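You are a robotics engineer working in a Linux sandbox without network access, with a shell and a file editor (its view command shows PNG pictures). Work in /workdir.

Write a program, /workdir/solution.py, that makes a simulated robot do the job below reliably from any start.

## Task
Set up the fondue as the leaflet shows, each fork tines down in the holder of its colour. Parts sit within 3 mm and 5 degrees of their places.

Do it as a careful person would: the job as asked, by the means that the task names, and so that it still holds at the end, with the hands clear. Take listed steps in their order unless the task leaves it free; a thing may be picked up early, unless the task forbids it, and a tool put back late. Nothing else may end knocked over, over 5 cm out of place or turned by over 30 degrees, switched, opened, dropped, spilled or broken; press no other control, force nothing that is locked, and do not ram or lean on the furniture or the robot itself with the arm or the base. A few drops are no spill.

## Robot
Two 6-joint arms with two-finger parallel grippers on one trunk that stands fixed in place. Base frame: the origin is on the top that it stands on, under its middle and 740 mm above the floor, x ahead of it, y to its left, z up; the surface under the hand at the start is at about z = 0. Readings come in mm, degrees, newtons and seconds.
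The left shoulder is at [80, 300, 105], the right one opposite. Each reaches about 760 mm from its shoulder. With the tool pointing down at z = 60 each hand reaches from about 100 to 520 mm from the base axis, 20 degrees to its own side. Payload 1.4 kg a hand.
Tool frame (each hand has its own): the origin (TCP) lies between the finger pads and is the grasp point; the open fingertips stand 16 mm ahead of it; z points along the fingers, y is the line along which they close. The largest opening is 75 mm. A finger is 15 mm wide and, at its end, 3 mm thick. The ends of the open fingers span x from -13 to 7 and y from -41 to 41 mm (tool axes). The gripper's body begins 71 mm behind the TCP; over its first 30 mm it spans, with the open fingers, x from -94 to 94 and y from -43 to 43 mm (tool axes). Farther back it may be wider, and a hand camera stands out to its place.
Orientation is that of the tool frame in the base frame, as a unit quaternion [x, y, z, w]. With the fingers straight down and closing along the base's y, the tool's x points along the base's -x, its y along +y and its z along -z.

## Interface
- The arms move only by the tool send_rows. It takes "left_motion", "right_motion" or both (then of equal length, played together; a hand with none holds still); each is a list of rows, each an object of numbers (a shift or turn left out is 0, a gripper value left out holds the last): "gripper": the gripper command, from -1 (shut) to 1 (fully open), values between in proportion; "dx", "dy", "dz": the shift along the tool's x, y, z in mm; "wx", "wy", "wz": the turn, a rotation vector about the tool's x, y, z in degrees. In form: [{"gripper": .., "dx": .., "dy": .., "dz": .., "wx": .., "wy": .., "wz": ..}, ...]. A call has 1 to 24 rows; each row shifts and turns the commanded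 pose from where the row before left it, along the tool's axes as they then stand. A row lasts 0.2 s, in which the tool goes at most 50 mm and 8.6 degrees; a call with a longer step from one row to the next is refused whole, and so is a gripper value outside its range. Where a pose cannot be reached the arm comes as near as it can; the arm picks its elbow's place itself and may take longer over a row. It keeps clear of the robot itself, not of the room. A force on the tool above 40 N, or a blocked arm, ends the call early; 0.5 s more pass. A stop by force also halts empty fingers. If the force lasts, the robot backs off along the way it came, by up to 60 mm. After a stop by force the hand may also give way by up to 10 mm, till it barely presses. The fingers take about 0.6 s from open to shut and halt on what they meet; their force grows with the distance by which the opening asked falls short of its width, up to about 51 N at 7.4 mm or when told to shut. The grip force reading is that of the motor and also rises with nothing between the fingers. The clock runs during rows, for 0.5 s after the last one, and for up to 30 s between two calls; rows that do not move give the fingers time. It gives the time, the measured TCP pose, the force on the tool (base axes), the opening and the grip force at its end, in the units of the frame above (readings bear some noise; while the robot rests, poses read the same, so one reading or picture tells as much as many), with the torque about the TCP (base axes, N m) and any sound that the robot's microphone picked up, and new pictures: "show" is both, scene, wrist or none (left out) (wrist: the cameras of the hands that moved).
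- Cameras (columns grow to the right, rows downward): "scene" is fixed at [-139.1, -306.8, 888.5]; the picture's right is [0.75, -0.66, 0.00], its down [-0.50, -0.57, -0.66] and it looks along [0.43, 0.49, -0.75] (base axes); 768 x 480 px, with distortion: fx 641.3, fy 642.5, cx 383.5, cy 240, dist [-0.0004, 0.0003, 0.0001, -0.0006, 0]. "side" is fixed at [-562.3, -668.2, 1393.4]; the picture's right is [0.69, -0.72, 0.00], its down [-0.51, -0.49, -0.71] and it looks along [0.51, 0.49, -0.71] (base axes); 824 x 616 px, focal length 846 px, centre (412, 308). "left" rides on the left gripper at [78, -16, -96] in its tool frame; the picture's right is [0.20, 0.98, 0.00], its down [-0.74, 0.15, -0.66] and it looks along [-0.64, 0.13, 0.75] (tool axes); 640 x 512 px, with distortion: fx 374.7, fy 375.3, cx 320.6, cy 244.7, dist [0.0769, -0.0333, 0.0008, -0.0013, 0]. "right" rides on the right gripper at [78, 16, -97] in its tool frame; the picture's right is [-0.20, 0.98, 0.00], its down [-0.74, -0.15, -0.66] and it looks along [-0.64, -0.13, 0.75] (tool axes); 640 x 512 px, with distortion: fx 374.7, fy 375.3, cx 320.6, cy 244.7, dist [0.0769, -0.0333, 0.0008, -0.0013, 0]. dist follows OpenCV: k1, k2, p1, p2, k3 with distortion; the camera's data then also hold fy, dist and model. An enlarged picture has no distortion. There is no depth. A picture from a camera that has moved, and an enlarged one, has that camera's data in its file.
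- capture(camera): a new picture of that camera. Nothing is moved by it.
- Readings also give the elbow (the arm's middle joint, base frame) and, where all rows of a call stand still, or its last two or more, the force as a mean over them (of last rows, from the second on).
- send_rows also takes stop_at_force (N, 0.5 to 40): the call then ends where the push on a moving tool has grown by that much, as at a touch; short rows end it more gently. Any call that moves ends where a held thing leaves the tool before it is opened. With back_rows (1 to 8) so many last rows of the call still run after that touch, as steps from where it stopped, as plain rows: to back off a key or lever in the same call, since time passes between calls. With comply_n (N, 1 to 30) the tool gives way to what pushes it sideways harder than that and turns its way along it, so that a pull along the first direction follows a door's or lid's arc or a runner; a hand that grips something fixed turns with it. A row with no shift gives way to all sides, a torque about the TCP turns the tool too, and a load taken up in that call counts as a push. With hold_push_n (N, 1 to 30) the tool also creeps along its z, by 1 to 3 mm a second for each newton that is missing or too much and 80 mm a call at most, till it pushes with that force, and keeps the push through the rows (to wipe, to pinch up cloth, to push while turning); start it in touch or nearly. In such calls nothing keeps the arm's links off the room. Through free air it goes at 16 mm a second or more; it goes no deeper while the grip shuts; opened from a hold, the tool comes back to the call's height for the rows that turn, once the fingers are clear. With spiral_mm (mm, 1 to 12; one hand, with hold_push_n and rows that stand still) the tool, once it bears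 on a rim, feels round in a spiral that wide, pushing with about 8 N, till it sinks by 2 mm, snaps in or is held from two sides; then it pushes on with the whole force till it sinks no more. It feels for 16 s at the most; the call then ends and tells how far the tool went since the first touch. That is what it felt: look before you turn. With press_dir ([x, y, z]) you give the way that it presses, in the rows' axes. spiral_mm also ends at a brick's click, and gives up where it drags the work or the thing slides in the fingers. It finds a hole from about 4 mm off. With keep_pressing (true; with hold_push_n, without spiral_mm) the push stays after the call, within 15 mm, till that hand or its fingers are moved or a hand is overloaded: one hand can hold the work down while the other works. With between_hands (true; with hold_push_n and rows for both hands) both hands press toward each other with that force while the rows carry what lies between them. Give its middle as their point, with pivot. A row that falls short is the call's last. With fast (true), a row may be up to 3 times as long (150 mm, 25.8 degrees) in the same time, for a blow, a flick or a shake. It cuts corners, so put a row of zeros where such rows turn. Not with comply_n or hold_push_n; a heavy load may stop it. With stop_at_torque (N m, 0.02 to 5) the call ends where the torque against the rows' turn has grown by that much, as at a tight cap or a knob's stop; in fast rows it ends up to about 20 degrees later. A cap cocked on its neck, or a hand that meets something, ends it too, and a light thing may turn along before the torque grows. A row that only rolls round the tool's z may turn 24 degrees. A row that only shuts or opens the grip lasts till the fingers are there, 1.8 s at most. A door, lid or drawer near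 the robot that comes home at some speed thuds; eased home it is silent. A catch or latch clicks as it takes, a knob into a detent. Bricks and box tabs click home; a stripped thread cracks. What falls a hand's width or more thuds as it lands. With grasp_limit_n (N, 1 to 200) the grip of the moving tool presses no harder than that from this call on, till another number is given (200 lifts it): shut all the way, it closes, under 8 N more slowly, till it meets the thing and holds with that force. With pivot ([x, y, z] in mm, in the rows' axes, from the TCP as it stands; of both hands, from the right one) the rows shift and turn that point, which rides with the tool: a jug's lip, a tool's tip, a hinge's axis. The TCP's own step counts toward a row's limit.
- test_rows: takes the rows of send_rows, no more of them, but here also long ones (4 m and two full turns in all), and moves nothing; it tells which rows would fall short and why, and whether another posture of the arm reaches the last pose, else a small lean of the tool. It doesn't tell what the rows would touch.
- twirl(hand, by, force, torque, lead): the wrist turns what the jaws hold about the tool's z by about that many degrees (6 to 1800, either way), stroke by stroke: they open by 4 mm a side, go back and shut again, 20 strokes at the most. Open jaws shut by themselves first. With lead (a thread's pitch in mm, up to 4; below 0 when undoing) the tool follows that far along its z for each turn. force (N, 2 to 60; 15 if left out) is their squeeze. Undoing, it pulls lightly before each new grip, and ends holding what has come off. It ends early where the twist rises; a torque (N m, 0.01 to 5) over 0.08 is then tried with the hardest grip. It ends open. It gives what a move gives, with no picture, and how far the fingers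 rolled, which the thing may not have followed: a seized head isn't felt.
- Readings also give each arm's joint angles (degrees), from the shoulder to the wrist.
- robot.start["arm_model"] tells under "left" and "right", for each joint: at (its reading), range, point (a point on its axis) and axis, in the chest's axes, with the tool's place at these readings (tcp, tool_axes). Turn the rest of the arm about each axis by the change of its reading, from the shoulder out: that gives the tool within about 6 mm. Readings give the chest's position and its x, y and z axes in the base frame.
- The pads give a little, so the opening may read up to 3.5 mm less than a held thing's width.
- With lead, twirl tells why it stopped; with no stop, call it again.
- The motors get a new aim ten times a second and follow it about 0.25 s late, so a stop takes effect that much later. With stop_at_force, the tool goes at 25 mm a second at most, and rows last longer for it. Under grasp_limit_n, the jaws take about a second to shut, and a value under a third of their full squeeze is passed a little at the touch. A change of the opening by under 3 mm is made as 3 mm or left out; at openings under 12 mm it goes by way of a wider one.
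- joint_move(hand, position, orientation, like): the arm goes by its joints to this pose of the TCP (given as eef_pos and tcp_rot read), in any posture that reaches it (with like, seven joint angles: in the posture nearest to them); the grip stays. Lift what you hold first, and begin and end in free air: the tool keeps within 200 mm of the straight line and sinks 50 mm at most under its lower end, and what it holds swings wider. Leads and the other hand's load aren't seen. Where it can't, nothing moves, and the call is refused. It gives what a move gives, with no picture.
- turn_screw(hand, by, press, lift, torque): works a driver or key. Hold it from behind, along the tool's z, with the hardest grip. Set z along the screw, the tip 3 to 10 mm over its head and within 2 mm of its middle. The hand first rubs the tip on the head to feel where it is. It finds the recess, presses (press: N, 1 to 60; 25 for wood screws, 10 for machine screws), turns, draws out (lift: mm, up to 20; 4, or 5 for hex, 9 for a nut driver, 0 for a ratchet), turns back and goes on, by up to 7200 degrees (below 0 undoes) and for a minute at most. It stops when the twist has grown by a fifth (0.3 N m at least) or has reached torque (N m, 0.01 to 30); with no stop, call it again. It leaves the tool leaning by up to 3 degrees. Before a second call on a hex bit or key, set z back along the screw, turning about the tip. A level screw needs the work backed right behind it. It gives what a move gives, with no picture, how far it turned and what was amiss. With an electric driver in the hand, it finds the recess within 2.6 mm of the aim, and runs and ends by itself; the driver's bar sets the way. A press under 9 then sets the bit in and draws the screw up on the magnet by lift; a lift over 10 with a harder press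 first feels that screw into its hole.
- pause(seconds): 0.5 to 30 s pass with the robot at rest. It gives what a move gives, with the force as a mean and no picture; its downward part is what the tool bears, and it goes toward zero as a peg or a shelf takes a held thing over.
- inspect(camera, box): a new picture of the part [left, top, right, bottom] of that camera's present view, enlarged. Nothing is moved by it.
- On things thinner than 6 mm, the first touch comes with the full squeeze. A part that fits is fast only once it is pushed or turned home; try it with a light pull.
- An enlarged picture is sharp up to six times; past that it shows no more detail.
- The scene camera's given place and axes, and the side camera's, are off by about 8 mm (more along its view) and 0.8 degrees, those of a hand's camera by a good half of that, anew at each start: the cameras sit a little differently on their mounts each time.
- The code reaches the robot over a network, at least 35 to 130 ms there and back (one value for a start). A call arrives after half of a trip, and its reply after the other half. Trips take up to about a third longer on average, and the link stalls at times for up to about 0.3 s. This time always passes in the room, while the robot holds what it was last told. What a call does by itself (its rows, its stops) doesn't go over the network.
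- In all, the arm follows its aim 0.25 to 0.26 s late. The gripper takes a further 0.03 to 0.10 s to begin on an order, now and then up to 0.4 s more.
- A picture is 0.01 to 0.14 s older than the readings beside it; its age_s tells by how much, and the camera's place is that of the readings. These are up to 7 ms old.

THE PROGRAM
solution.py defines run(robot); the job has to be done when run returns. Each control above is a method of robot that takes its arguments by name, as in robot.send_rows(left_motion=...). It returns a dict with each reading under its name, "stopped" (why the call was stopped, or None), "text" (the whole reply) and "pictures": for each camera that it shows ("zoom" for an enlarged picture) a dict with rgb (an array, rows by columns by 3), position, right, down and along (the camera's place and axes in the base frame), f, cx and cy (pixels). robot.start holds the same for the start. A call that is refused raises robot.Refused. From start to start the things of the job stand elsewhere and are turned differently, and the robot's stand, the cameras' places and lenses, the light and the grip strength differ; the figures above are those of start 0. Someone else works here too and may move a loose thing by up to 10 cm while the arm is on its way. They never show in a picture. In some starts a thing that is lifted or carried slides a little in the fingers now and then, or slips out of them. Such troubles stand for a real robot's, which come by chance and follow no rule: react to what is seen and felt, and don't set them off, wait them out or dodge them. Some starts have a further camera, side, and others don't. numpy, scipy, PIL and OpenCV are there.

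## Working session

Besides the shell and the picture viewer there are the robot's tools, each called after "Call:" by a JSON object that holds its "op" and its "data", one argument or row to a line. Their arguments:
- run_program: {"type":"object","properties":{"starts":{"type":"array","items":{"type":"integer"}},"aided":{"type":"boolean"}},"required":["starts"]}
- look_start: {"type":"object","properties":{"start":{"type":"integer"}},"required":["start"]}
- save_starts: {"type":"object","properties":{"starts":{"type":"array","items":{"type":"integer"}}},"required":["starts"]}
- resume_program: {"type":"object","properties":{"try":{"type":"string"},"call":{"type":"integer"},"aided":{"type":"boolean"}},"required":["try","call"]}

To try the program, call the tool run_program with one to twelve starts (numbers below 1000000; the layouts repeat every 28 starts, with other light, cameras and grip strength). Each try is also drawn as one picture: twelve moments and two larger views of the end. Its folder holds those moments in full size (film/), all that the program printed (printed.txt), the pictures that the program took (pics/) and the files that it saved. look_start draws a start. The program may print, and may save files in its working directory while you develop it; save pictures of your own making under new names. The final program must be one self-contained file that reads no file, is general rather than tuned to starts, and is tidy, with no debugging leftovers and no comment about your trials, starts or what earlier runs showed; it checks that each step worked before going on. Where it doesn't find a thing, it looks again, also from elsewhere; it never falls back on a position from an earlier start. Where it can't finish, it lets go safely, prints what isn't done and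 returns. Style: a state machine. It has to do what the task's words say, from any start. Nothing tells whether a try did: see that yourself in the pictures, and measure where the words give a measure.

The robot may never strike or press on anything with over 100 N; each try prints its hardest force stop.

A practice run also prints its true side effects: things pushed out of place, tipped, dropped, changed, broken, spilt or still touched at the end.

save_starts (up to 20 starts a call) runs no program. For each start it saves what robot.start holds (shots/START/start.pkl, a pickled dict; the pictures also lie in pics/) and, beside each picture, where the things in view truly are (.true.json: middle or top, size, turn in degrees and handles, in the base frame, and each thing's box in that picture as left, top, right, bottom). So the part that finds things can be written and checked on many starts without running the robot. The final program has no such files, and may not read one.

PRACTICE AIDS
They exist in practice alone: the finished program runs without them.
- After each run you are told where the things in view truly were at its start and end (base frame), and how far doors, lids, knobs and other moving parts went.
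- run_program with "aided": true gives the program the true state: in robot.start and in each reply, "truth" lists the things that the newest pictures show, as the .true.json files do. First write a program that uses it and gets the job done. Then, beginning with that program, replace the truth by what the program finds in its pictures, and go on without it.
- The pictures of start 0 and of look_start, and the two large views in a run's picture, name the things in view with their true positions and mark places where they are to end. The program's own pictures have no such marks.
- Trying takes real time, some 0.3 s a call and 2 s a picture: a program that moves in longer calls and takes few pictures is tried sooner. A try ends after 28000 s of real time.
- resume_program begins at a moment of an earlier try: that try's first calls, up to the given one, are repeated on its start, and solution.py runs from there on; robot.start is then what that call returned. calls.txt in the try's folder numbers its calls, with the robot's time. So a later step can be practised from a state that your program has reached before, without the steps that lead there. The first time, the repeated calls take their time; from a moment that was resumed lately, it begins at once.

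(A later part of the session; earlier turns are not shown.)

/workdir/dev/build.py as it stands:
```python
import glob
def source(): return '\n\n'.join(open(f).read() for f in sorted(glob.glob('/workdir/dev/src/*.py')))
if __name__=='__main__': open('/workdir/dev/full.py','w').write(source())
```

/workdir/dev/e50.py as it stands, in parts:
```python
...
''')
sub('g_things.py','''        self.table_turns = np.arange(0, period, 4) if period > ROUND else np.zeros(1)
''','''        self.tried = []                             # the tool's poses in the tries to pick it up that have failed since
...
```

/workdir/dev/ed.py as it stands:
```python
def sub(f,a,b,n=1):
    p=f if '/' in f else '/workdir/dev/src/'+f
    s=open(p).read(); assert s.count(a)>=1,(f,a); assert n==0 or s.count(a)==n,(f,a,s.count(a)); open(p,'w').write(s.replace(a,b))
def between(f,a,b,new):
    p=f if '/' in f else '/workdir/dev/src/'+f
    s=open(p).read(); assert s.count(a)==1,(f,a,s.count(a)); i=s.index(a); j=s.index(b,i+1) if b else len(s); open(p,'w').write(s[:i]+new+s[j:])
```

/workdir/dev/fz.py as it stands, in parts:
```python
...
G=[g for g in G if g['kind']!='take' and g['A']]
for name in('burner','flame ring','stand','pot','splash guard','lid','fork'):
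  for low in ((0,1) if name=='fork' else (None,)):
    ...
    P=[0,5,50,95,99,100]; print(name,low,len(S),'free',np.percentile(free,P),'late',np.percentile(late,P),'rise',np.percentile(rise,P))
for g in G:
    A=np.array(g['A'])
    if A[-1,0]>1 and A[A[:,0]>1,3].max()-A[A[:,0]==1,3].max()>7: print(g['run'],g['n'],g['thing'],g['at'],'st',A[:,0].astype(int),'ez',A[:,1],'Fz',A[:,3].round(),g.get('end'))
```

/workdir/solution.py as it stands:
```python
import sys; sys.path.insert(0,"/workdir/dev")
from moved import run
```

Call:
{"op": "run_program", "data": {
  "starts": [392,372,374,378],
  "aided": true
}}

```text
start 392: the program ran to its end; ended at 588 s after 342 calls; force stops 0; side effects: none; picture: runs/028_start392/film.png
truly, at the start (base frame, mm): fondue slate middle [423.0, 213.0, 34.0], turned -94.0 degrees; blue fondue fork middle [449.0, -1.0, 15.0], turned 2.0 degrees; yellow fondue fork middle [377.0, -3.0, 15.0], turned 2.0 degrees; green fondue fork middle [485.0, 0.0, 15.0], turned 2.0 degrees; white fondue fork middle [413.0, -2.0, 15.0], turned 2.0 degrees; fondue burner middle [271.0, 310.0, 16.0], turned -168.0 degrees; flame ring middle [287.0, 451.0, 6.0], turned 90.0 degrees; pot stand middle [493.0, 435.0, 36.0], turned -92.0 degrees; fondue pot middle [602.0, -53.0, 28.0], turned -90.0 degrees; splash guard middle [508.0, -186.0, 12.0], turned -91.0 degrees; fondue lid middle [287.0, -15.0, 15.0], turned 153.0 degrees; new cone middle [288.0, -286.0, 17.0], turned -90.0 degrees; crank nut middle [236.0, -406.0, 125.0], turned -90.0 degrees; bridge bar middle [236.0, -406.0, 93.0], turned -90.0 degrees; leaflet middle [447.0, -497.0, 133.0], turned -110.0 degrees; coffee mill middle [236.0, -406.0, 63.0], turned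 -90.0 degrees
truly, at the end (base frame, mm): fondue slate middle [423.0, 213.0, 34.0], turned -94.0 degrees; blue fondue fork middle [453.0, 1.0, 15.0], turned -2.0 degrees; yellow fondue fork middle [381.0, -2.0, 15.0], turned 2.0 degrees; green fondue fork middle [472.0, 123.0, 92.0], turned 160.0 degrees; white fondue fork middle [356.0, 133.0, 92.0], turned 115.0 degrees; fondue burner middle [271.0, 310.0, 16.0], turned -168.0 degrees; flame ring middle [287.0, 451.0, 6.0], turned 90.0 degrees; pot stand middle [493.0, 435.0, 36.0], turned -92.0 degrees; fondue pot middle [602.0, -53.0, 28.0], turned -90.0 degrees; splash guard middle [508.0, -186.0, 12.0], turned -91.0 degrees; fondue lid middle [287.0, -15.0, 15.0], turned 153.0 degrees; crank nut middle [236.0, -406.0, 125.0], turned -90.0 degrees; mill crank middle [196.0, -406.0, 121.0], turned -180.0 degrees; bridge bar middle [236.0, -406.0, 93.0], turned -90.0 degrees; coffee mill middle [236.0, -406.0, 63.0], turned -90.0 degrees; new cone middle [288.0, -286.0, 17.0], turned -90.0 degrees
Setback in pick: the white fork is not where it was
Setback in place: the held thing left the tool
The fondue is set up.

start 372: the program ran to its end; ended at 681 s after 395 calls; force stops 0; side effects: none; picture: runs/028_start372/film.png
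truly, at the start (base frame, mm): fondue slate middle [286.0, 222.0, 34.0], turned -95.0 degrees; blue fondue fork middle [373.0, 0.0, 15.0], turned -11.0 degrees; yellow fondue fork middle [302.0, 14.0, 15.0], turned -11.0 degrees; green fondue fork middle [408.0, -7.0, 15.0], turned -11.0 degrees; white fondue fork middle [338.0, 7.0, 15.0], turned -11.0 degrees; fondue burner middle [271.0, 393.0, 16.0], turned -29.0 degrees; flame ring middle [265.0, 497.0, 6.0], turned 156.0 degrees; pot stand middle [477.0, 428.0, 36.0], turned -76.0 degrees; fondue pot middle [552.0, -53.0, 28.0], turned -90.0 degrees; splash guard middle [494.0, -185.0, 12.0], turned -93.0 degrees; fondue lid middle [220.0, -120.0, 15.0], turned -9.0 degrees; new cone middle [238.0, -286.0, 17.0], turned -90.0 degrees; leaflet middle [644.0, 232.0, 133.0], turned -109.0 degrees; fork rest middle [355.0, -3.0, 6.0], turned -101.0 degrees; crank nut middle [186.0, -406.0, 125.0], turned -90.0 degrees; bridge bar middle [186.0, -406.0, 93.0], turned -90.0 degrees
truly, at the end (base frame, mm): fondue slate middle [219.0, 209.0, 34.0], turned -96.0 degrees; blue fondue fork middle [197.0, 129.0, 92.0], turned -89.0 degrees; yellow fondue fork middle [302.0, 14.0, 15.0], turned -11.0 degrees; green fondue fork middle [408.0, -6.0, 15.0], turned -11.0 degrees; white fondue fork middle [157.0, 129.0, 92.0], turned 32.0 degrees; fondue burner middle [271.0, 393.0, 16.0], turned -29.0 degrees; flame ring middle [265.0, 497.0, 6.0], turned 156.0 degrees; pot stand middle [477.0, 428.0, 36.0], turned -76.0 degrees; fondue pot middle [552.0, -53.0, 28.0], turned -90.0 degrees; splash guard middle [494.0, -185.0, 12.0], turned -93.0 degrees; fondue lid middle [220.0, -120.0, 15.0], turned -9.0 degrees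; crank nut middle [186.0, -406.0, 125.0], turned -90.0 degrees; bridge bar middle [186.0, -406.0, 93.0], turned -90.0 degrees; mill crank middle [146.0, -406.0, 121.0], turned -180.0 degrees; leaflet middle [394.0, -496.0, 133.0], turned -109.0 degrees; coffee mill middle [186.0, -406.0, 63.0], turned -90.0 degrees
Setback in choose: the holders' colours are not clear
Setback in set_down: stopped in row 8 (left hand): the held thing left the tool; the commanded pose is now the measured one
Setback in pick: the white fork is not where it was
Setback in place: the held thing left the tool
Setback in choose: the white fork can't be found
Setback in place: the white fork does not go down
The fondue is set up.

start 374: the program ran to its end; ended at 496 s after 303 calls; force stops 0; side effects: none; picture: runs/028_start374/film.png
truly, at the start (base frame, mm): fondue slate middle [497.0, 477.0, 34.0], turned -90.0 degrees; blue fondue fork middle [479.0, 240.0, 15.0], turned -1.0 degrees; yellow fondue fork middle [407.0, 241.0, 15.0], turned -1.0 degrees; green fondue fork middle [515.0, 240.0, 15.0], turned -1.0 degrees; white fondue fork middle [443.0, 241.0, 15.0], turned -1.0 degrees; fondue burner middle [350.0, 655.0, 16.0], turned -24.0 degrees; flame ring middle [330.0, 484.0, 6.0], turned -60.0 degrees; pot stand middle [561.0, 676.0, 36.0], turned -102.0 degrees; fondue pot middle [645.0, 160.0, 28.0], turned -99.0 degrees; splash guard middle [466.0, 76.0, 12.0], turned 166.0 degrees; fondue lid middle [326.0, 358.0, 15.0], turned 171.0 degrees; leaflet middle [494.0, -246.0, 133.0], turned -109.0 degrees; crank nut middle [286.0, -156.0, 125.0], turned -90.0 degrees; bridge bar middle [286.0, -156.0, 93.0], turned -90.0 degrees; coffee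 mill middle [286.0, -156.0, 63.0], turned -90.0 degrees; mill crank middle [246.0, -156.0, 121.0], turned -180.0 degrees
truly, at the end (base frame, mm): fondue slate middle [496.0, 477.0, 34.0], turned -90.0 degrees; blue fondue fork middle [479.0, 242.0, 15.0], turned 1.0 degrees; yellow fondue fork middle [407.0, 241.0, 15.0], turned -1.0 degrees; green fondue fork middle [551.0, 399.0, 93.0], turned 142.0 degrees; white fondue fork middle [439.0, 391.0, 93.0], turned -166.0 degrees; fondue burner middle [350.0, 655.0, 16.0], turned -24.0 degrees; flame ring middle [330.0, 484.0, 6.0], turned -60.0 degrees; pot stand middle [561.0, 676.0, 36.0], turned -102.0 degrees; fondue pot middle [645.0, 160.0, 28.0], turned -99.0 degrees; splash guard middle [466.0, 76.0, 12.0], turned 166.0 degrees; fondue lid middle [326.0, 358.0, 15.0], turned 171.0 degrees; crank nut middle [286.0, -156.0, 125.0], turned -90.0 degrees; mill crank middle [246.0, -156.0, 121.0], turned -180.0 degrees; bridge bar middle [286.0, -156.0, 93.0], turned -90.0 degrees; yellow tray middle [248.0, -326.0, 11.0], turned -90.0 degrees; leaflet middle [494.0, -246.0, 133.0], turned -109.0 degrees
Setback in pick: the white fork is not where it was
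Setback in place: the held thing left the tool
The fondue is set up.

start 378: the program ran to its end; ended at 493 s after 307 calls; force stops 0; side effects: none; picture: runs/028_start378/film.png
truly, at the start (base frame, mm): fondue slate middle [397.0, 227.0, 34.0], turned -90.0 degrees; blue fondue fork middle [387.0, 11.0, 15.0], turned 3.0 degrees; yellow fondue fork middle [315.0, 8.0, 15.0], turned 3.0 degrees; green fondue fork middle [423.0, 13.0, 15.0], turned 3.0 degrees; white fondue fork middle [351.0, 10.0, 15.0], turned 3.0 degrees; fondue burner middle [344.0, 461.0, 16.0], turned 179.0 degrees; flame ring middle [228.0, 183.0, 6.0], turned 24.0 degrees; pot stand middle [465.0, 413.0, 36.0], turned -86.0 degrees; fondue pot middle [552.0, -53.0, 28.0], turned -90.0 degrees; splash guard middle [532.0, -187.0, 12.0], turned 95.0 degrees; fondue lid middle [301.0, -153.0, 15.0], turned 165.0 degrees; new cone middle [238.0, -286.0, 17.0], turned -90.0 degrees; leaflet middle [644.0, 232.0, 133.0], turned -109.0 degrees; fork rest middle [370.0, 4.0, 6.0], turned -87.0 degrees; crank nut middle [186.0, -406.0, 125.0], turned -90.0 degrees; leaflet middle [394.0, -496.0, 133.0], turned -109.0 degrees
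truly, at the end (base frame, mm): fondue slate middle [397.0, 227.0, 34.0], turned -90.0 degrees; blue fondue fork middle [377.0, 150.0, 92.0], turned -179.0 degrees; yellow fondue fork middle [315.0, 8.0, 15.0], turned 3.0 degrees; green fondue fork middle [423.0, 13.0, 15.0], turned 3.0 degrees; white fondue fork middle [345.0, 145.0, 92.0], turned -87.0 degrees; fondue burner middle [344.0, 461.0, 16.0], turned 179.0 degrees; flame ring middle [228.0, 183.0, 6.0], turned 24.0 degrees; pot stand middle [465.0, 413.0, 36.0], turned -86.0 degrees; fondue pot middle [552.0, -53.0, 28.0], turned -90.0 degrees; splash guard middle [532.0, -187.0, 12.0], turned 95.0 degrees; fondue lid middle [301.0, -153.0, 15.0], turned 165.0 degrees; crank nut middle [186.0, -406.0, 125.0], turned -90.0 degrees; bridge bar middle [186.0, -406.0, 93.0], turned -90.0 degrees; mill crank middle [146.0, -406.0, 121.0], turned -180.0 degrees; leaflet middle [394.0, -496.0, 133.0], turned -109.0 degrees; new cone middle [238.0, -286.0, 17.0], turned -90.0 degrees
Setback in pick: the white fork is not where it was
Setback in place: the held thing left the tool
The fondue is set up.
```

```bash
cd /workdir/dev; cp full.py ../solution.py; python - <<'EOF'
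import re,subprocess
s=open('fz.py').read()
s=s[:s.index("for name in(")]+'''
for g in G:
    A=np.array(g['A'])
    print(g['run'],g['n'],g['thing'],g['at'],'st',A[:,0].astype(int),'ez',A[:,1],'Fz',A[:,3].round(),g.get('end'))
'''
open('/tmp/fz2.py','w').write(s)
EOF
python /tmp/fz2.py 028 | cut -c1-220; grep -h "moved fondue slate" ../runs/02[348]_start372/log.txt | head; grep -n "SETBACK" ../runs/028_start372/log.txt
```

```text
028_start372 45 white fork [331.9 -16.5  27.3] st [1 1 2 2 2 2 3 3] ez [-2.1 -0.4 -0.2  1.2  0.7  0.5 -1.1 -0.5] Fz [2. 2. 3. 0. 0. 1. 0. 2.] grasped True gap 10.0
028_start372 75 white fork [446.  190.   18.4] st [1 1 1 2] ez [-1.6  0.7  0.9 -2. ] Fz [3. 2. 1. 9.] grasped True gap 10.0
028_start372 136 blue fork [372.  -30.4  29. ] st [1 1 2 2 2 2 3] ez [-2.1  0.7 -1.3  1.1  2.8  2.5 -0.2] Fz [ 3. -1.  3. -1.  0. -3. -1.] grasped True gap 10.0
028_start372 164 blue fork [357.1 -18.   27.2] st [1 1 1 1 2 2 3 3 3] ez [ 0.   1.6  1.9  1.9 -2.8 -0.1 -2.   0.3  0.6] Fz [ 1. -1.  0. -1.  2. -1.  2.  3.  1.] grasped True gap 10.4
028_start372 301 white fork [138.3  78.9  20.4] st [1 1 1 2 2 2 2 3 3 3 3] ez [-1.5  1.6  1.  -1.1  1.   1.1  0.5  0.2 -0.9 -0.4  0. ] Fz [ 3.  2. -3.  2.  3. -0. -1.  1. -1.  1.  1.] grasped True gap 10.0
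028_start374 58 white fork [431.7 216.6  26.7] st [1 1 2 2 3] ez [-0.8  0.1 -1.   0.2  0.6] Fz [4. 1. 4. 1. 2.] grasped True gap 10.0
028_start374 139 white fork [272.9 172.7  16. ] st [1 2 2 3] ez [-0.1 -0.6  0.4 -2.2] Fz [ 2.  2.  3. 10.] grasped True gap 10.0
028_start374 200 green fork [506.9 223.1  28.8] st [1 1 1 1 2 2 2 2 3 3 3 3] ez [-1.5  1.3  1.2 -0.7 -0.3  0.6  0.5  0.5  0.1  0.6  0.2 -0.2] Fz [ 2. -1. -1. -0.  3. -1. -0.  0.  2.  0. -0.  2.] grasped True gap 10.4
028_start374 234 green fork [498.2 331.5  16.2] st [1 1 2 2 2 2 3] ez [-1.7  1.  -1.8 -1.4 -1.  -0.4 -3.7] Fz [ 3.  1.  6.  8.  7. 10. 16.] grasped True gap 10.6
028_start378 48 white fork [348.7 -14.1  28.5] st [1 1 2 2 3 3 3 3] ez [-1.5 -0.1 -1.3  0.4  0.5  0.9  0.7  1.5] Fz [3. 2. 3. 0. 0. 0. 1. 1.] grasped True gap 10.0
028_start378 116 white fork [221.3 -14.5  17.4] st [1 1 2 2 3] ez [-1.3 -0.3 -0.5  0.8 -1.8] Fz [ 4.  3.  2.  3. 12.] grasped True gap 9.7
028_start378 171 blue fork [381.2 -24.5  29.4] st [1 1 1 1 2 2 3 3 3 3] ez [-1.9  1.8  1.6 -0.4 -2.2 -0.5 -0.4  1.3  0.9  1.1] Fz [ 3.  0. -0.  0.  3.  3.  2.  1.  1. -1.] grasped True gap 10.3
028_start378 219 blue fork [241.9  99.1  22.9] st [1 2 2 2 2 3 3 3 3] ez [ 0.6  1.4  1.6  1.6 -1.4 -1.2 -0.3 -0.5 -0.4] Fz [ 2.  2.  2. -0. -1.  3.  3.  3.  1.] grasped True gap 10.3
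028_start392 62 white fork [415.6 -45.2  29.6] st [1 1 1 2 3 3 3] ez [-1.9 -1.   0.4 -1.1 -1.2 -0.   0.3] Fz [3. 3. 0. 3. 2. 2. 1.] grasped True gap 9.8
028_start392 183 white fork [180.6  91.9  17.8] st [1 1 2 2 3 3] ez [-2.   0.2  0.2  0.4 -1.6 -2.1] Fz [ 2.  2.  2. -0.  8.  9.] grasped True gap 10.3
028_start392 246 green fork [483.9 -42.7  28.4] st [1 1 1 1 2 2 2 2 3 3 3 3] ez [-3.4 -1.1  2.2  1.4 -2.1 -0.4  0.6  0.6 -0.6  0.1  0.4  0.2] Fz [ 4.  3.  1. -2.  3.  3.  1.  1.  3.  3.  3.  1.] grasped True gap 10.7
028_start392 280 green fork [481.4 -71.3  28. ] st [1 1 1 1 2 2 2 2 3 3 3] ez [-1.7  0.8  0.5  3.  -3.9  0.   0.4 -0.3 -3.3 -2.3 -2.2] Fz [ 2.  0. -0.  1.  3.  5.  3.  2.  5.  6. 10.] grasped True gap 10.2
  48    91    moved fondue slate [286.0, 222.0, 34.0] -> [219.0, 209.0, 34.0] tilt 0 yaw -96.0
8:  38    62 SETBACK choose Setback the holders' colours are not clear
31:  70   127 SETBACK set_down Stopped stopped in row 8 (left hand): the held thing left the tool; the commanded pose is now the measured one
71: 134   244 SETBACK pick Setback the white fork is not where it was
91: 159   277 SETBACK place Stopped the held thing left the tool
170: 288   526 SETBACK choose Setback the white fork can't be found
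216: 349   627 SETBACK place Setback the white fork does not go down
```

```bash
cd /workdir; sed -n 1,32p solution.py; grep -n -i -E "start [0-9]|trial|truth|debug|todo|open\(|pickle|earlier|aided" solution.py; python -m pyflakes solution.py 2>&1 | head; diff <(cat runs/025_start380/solution.py) solution.py
```

```text
"""Sets up the fondue as the leaflet shows: burner, flame ring, stand, pot, splash guard and lid, then the four forks.

The hands' cameras find each thing by its colours and fit its shape to its edges. One Kalman filter joins these fits
and so also learns where the hands and their cameras truly are. A planner picks arms, grips and clear routes; what one
arm can't finish is passed to the other, by way of the table or, for a fork, in the air. The state machine at the end
(Job) looks at the result of each step before it goes on.
"""
import collections
import contextlib
import functools
import itertools

import cv2
import numpy as np
from scipy import ndimage
from scipy.sparse.csgraph import dijkstra
from scipy.spatial import ConvexHull, KDTree
from scipy.spatial.transform import Rotation

RAD = np.pi / 180
UP = np.array([0.0, 0.0, 1.0])


# ---------------------------------------------------------------- poses (4x4 matrices or stacks of them; mm, degrees)

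def pose(R=np.eye(3), p=(0, 0, 0)):
    T = np.zeros((*np.broadcast_shapes(np.shape(R)[:-2], np.shape(p)[:-1]), 4, 4))
    T[..., :3, :3], T[..., :3, 3], T[..., 3, 3] = R, p, 1
    return T


def at(x, y, z):
python3.13: No module named pyflakes
872c872
<         self.gap = reply[self.name + "_finger_gap"]
---
>         self.gap, self.push = reply[self.name + "_finger_gap"], reply[self.name + "_force"][2]
993,994c993,994
<     def settle(self, goal, point, within, tries=4, **options):
<         """Approaches a pose till the point is within so many mm of its place."""
---
>     def settle(self, goal, point, within, tries=4, most_push=np.inf, **options):
>         """Approaches a pose till the point is within so many mm of its place, or the tool is pushed up by over so many N."""
997c997
<             if norm(error[:3]) < within and norm(error[3:]) < 0.5 + within:
---
>             if self.push > most_push or norm(error[:3]) < within and norm(error[3:]) < 0.5 + within:
1038c1038
<     allowed = 0.8                                       # the share of the tolerances that it may use up when just seated
---
>     allowed, limit = 0.8, 1.25                          # the share of the tolerances that it may seem to use, at first and at most
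1048a1049
>         self.tried = []                             # the tool's poses in the tries to pick it up that have failed since
1118c1119
<     pot.near, pot.allowed, lid.near = 1.1, 0.6, 1.5         # these two have play in their seats
---
>     pot.near, pot.allowed, pot.limit, lid.near = 1.1, 0.6, 0.92, 1.5        # these two have play in their seats
1595a1597
> FUMBLE = 25         # what it costs to try a grip like one that has failed
1669a1672
>         picks += [FUMBLE * sum(apart(T, thing.world @ grip.pose, 60) < 20 for T in thing.tried) for grip in thing.grips]
1751a1755
>     GROUNDED = 9                                        # N; an upward push which shows that a fingertip stands on something
1809c1813,1816
<             arm.settle(aim(distance), np.array([0, 0, 12]), within, stop_at_force=self.TOUCH)
---
>             if distance or arm.push < self.GROUNDED:
>                 arm.settle(aim(distance), np.array([0, 0, 12]), within, most_push=self.GROUNDED, stop_at_force=self.TOUCH)
>         if apart(arm.tool.world, aim(0), 0) > 9:
>             raise Setback(f"the fingers don't get round the {thing.name}")
1922c1929
<         thing.placed = self.misfit(thing) < allowed + 0.1 * min(self.setbacks[thing], 3)
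---
>         thing.placed = self.misfit(thing) < min(allowed + 0.1 * self.setbacks[thing], thing.limit)
1999a2007
>         thing.tried.append(thing.world @ grip.pose)
2000a2009
>             thing.tried.clear()
```

```bash
cd /workdir/dev; python - <<'EOF'
from ed import *
sub('g_things.py',"# the tool's poses in the tries to pick it up that have failed since","# the tool's poses in the grips that have failed on it")
EOF
python build.py; export OMP_NUM_THREADS=1 OPENBLAS_NUM_THREADS=1; python sim.py 3 2>&1 | tail -3 | cut -c1-300; rm -rf old/src_v15; cp -r src old/src_v15; cp full.py ../solution.py
```

```text
The fondue is set up.
3 bur:L19 fla:L20 sta:L19 pot:L50 [0.66 1.7s] w48/301 spl:R29 (219,160) spl:L30 lid:L40 blu:R12 yel:R10 >:L84 gre:R15 whi:L18 (239,-149) whi:R16 | 297 1716 110 41s route 21 max 3 [(1, 19), (2, 16), (3, 7), (5, 1)] {}
```

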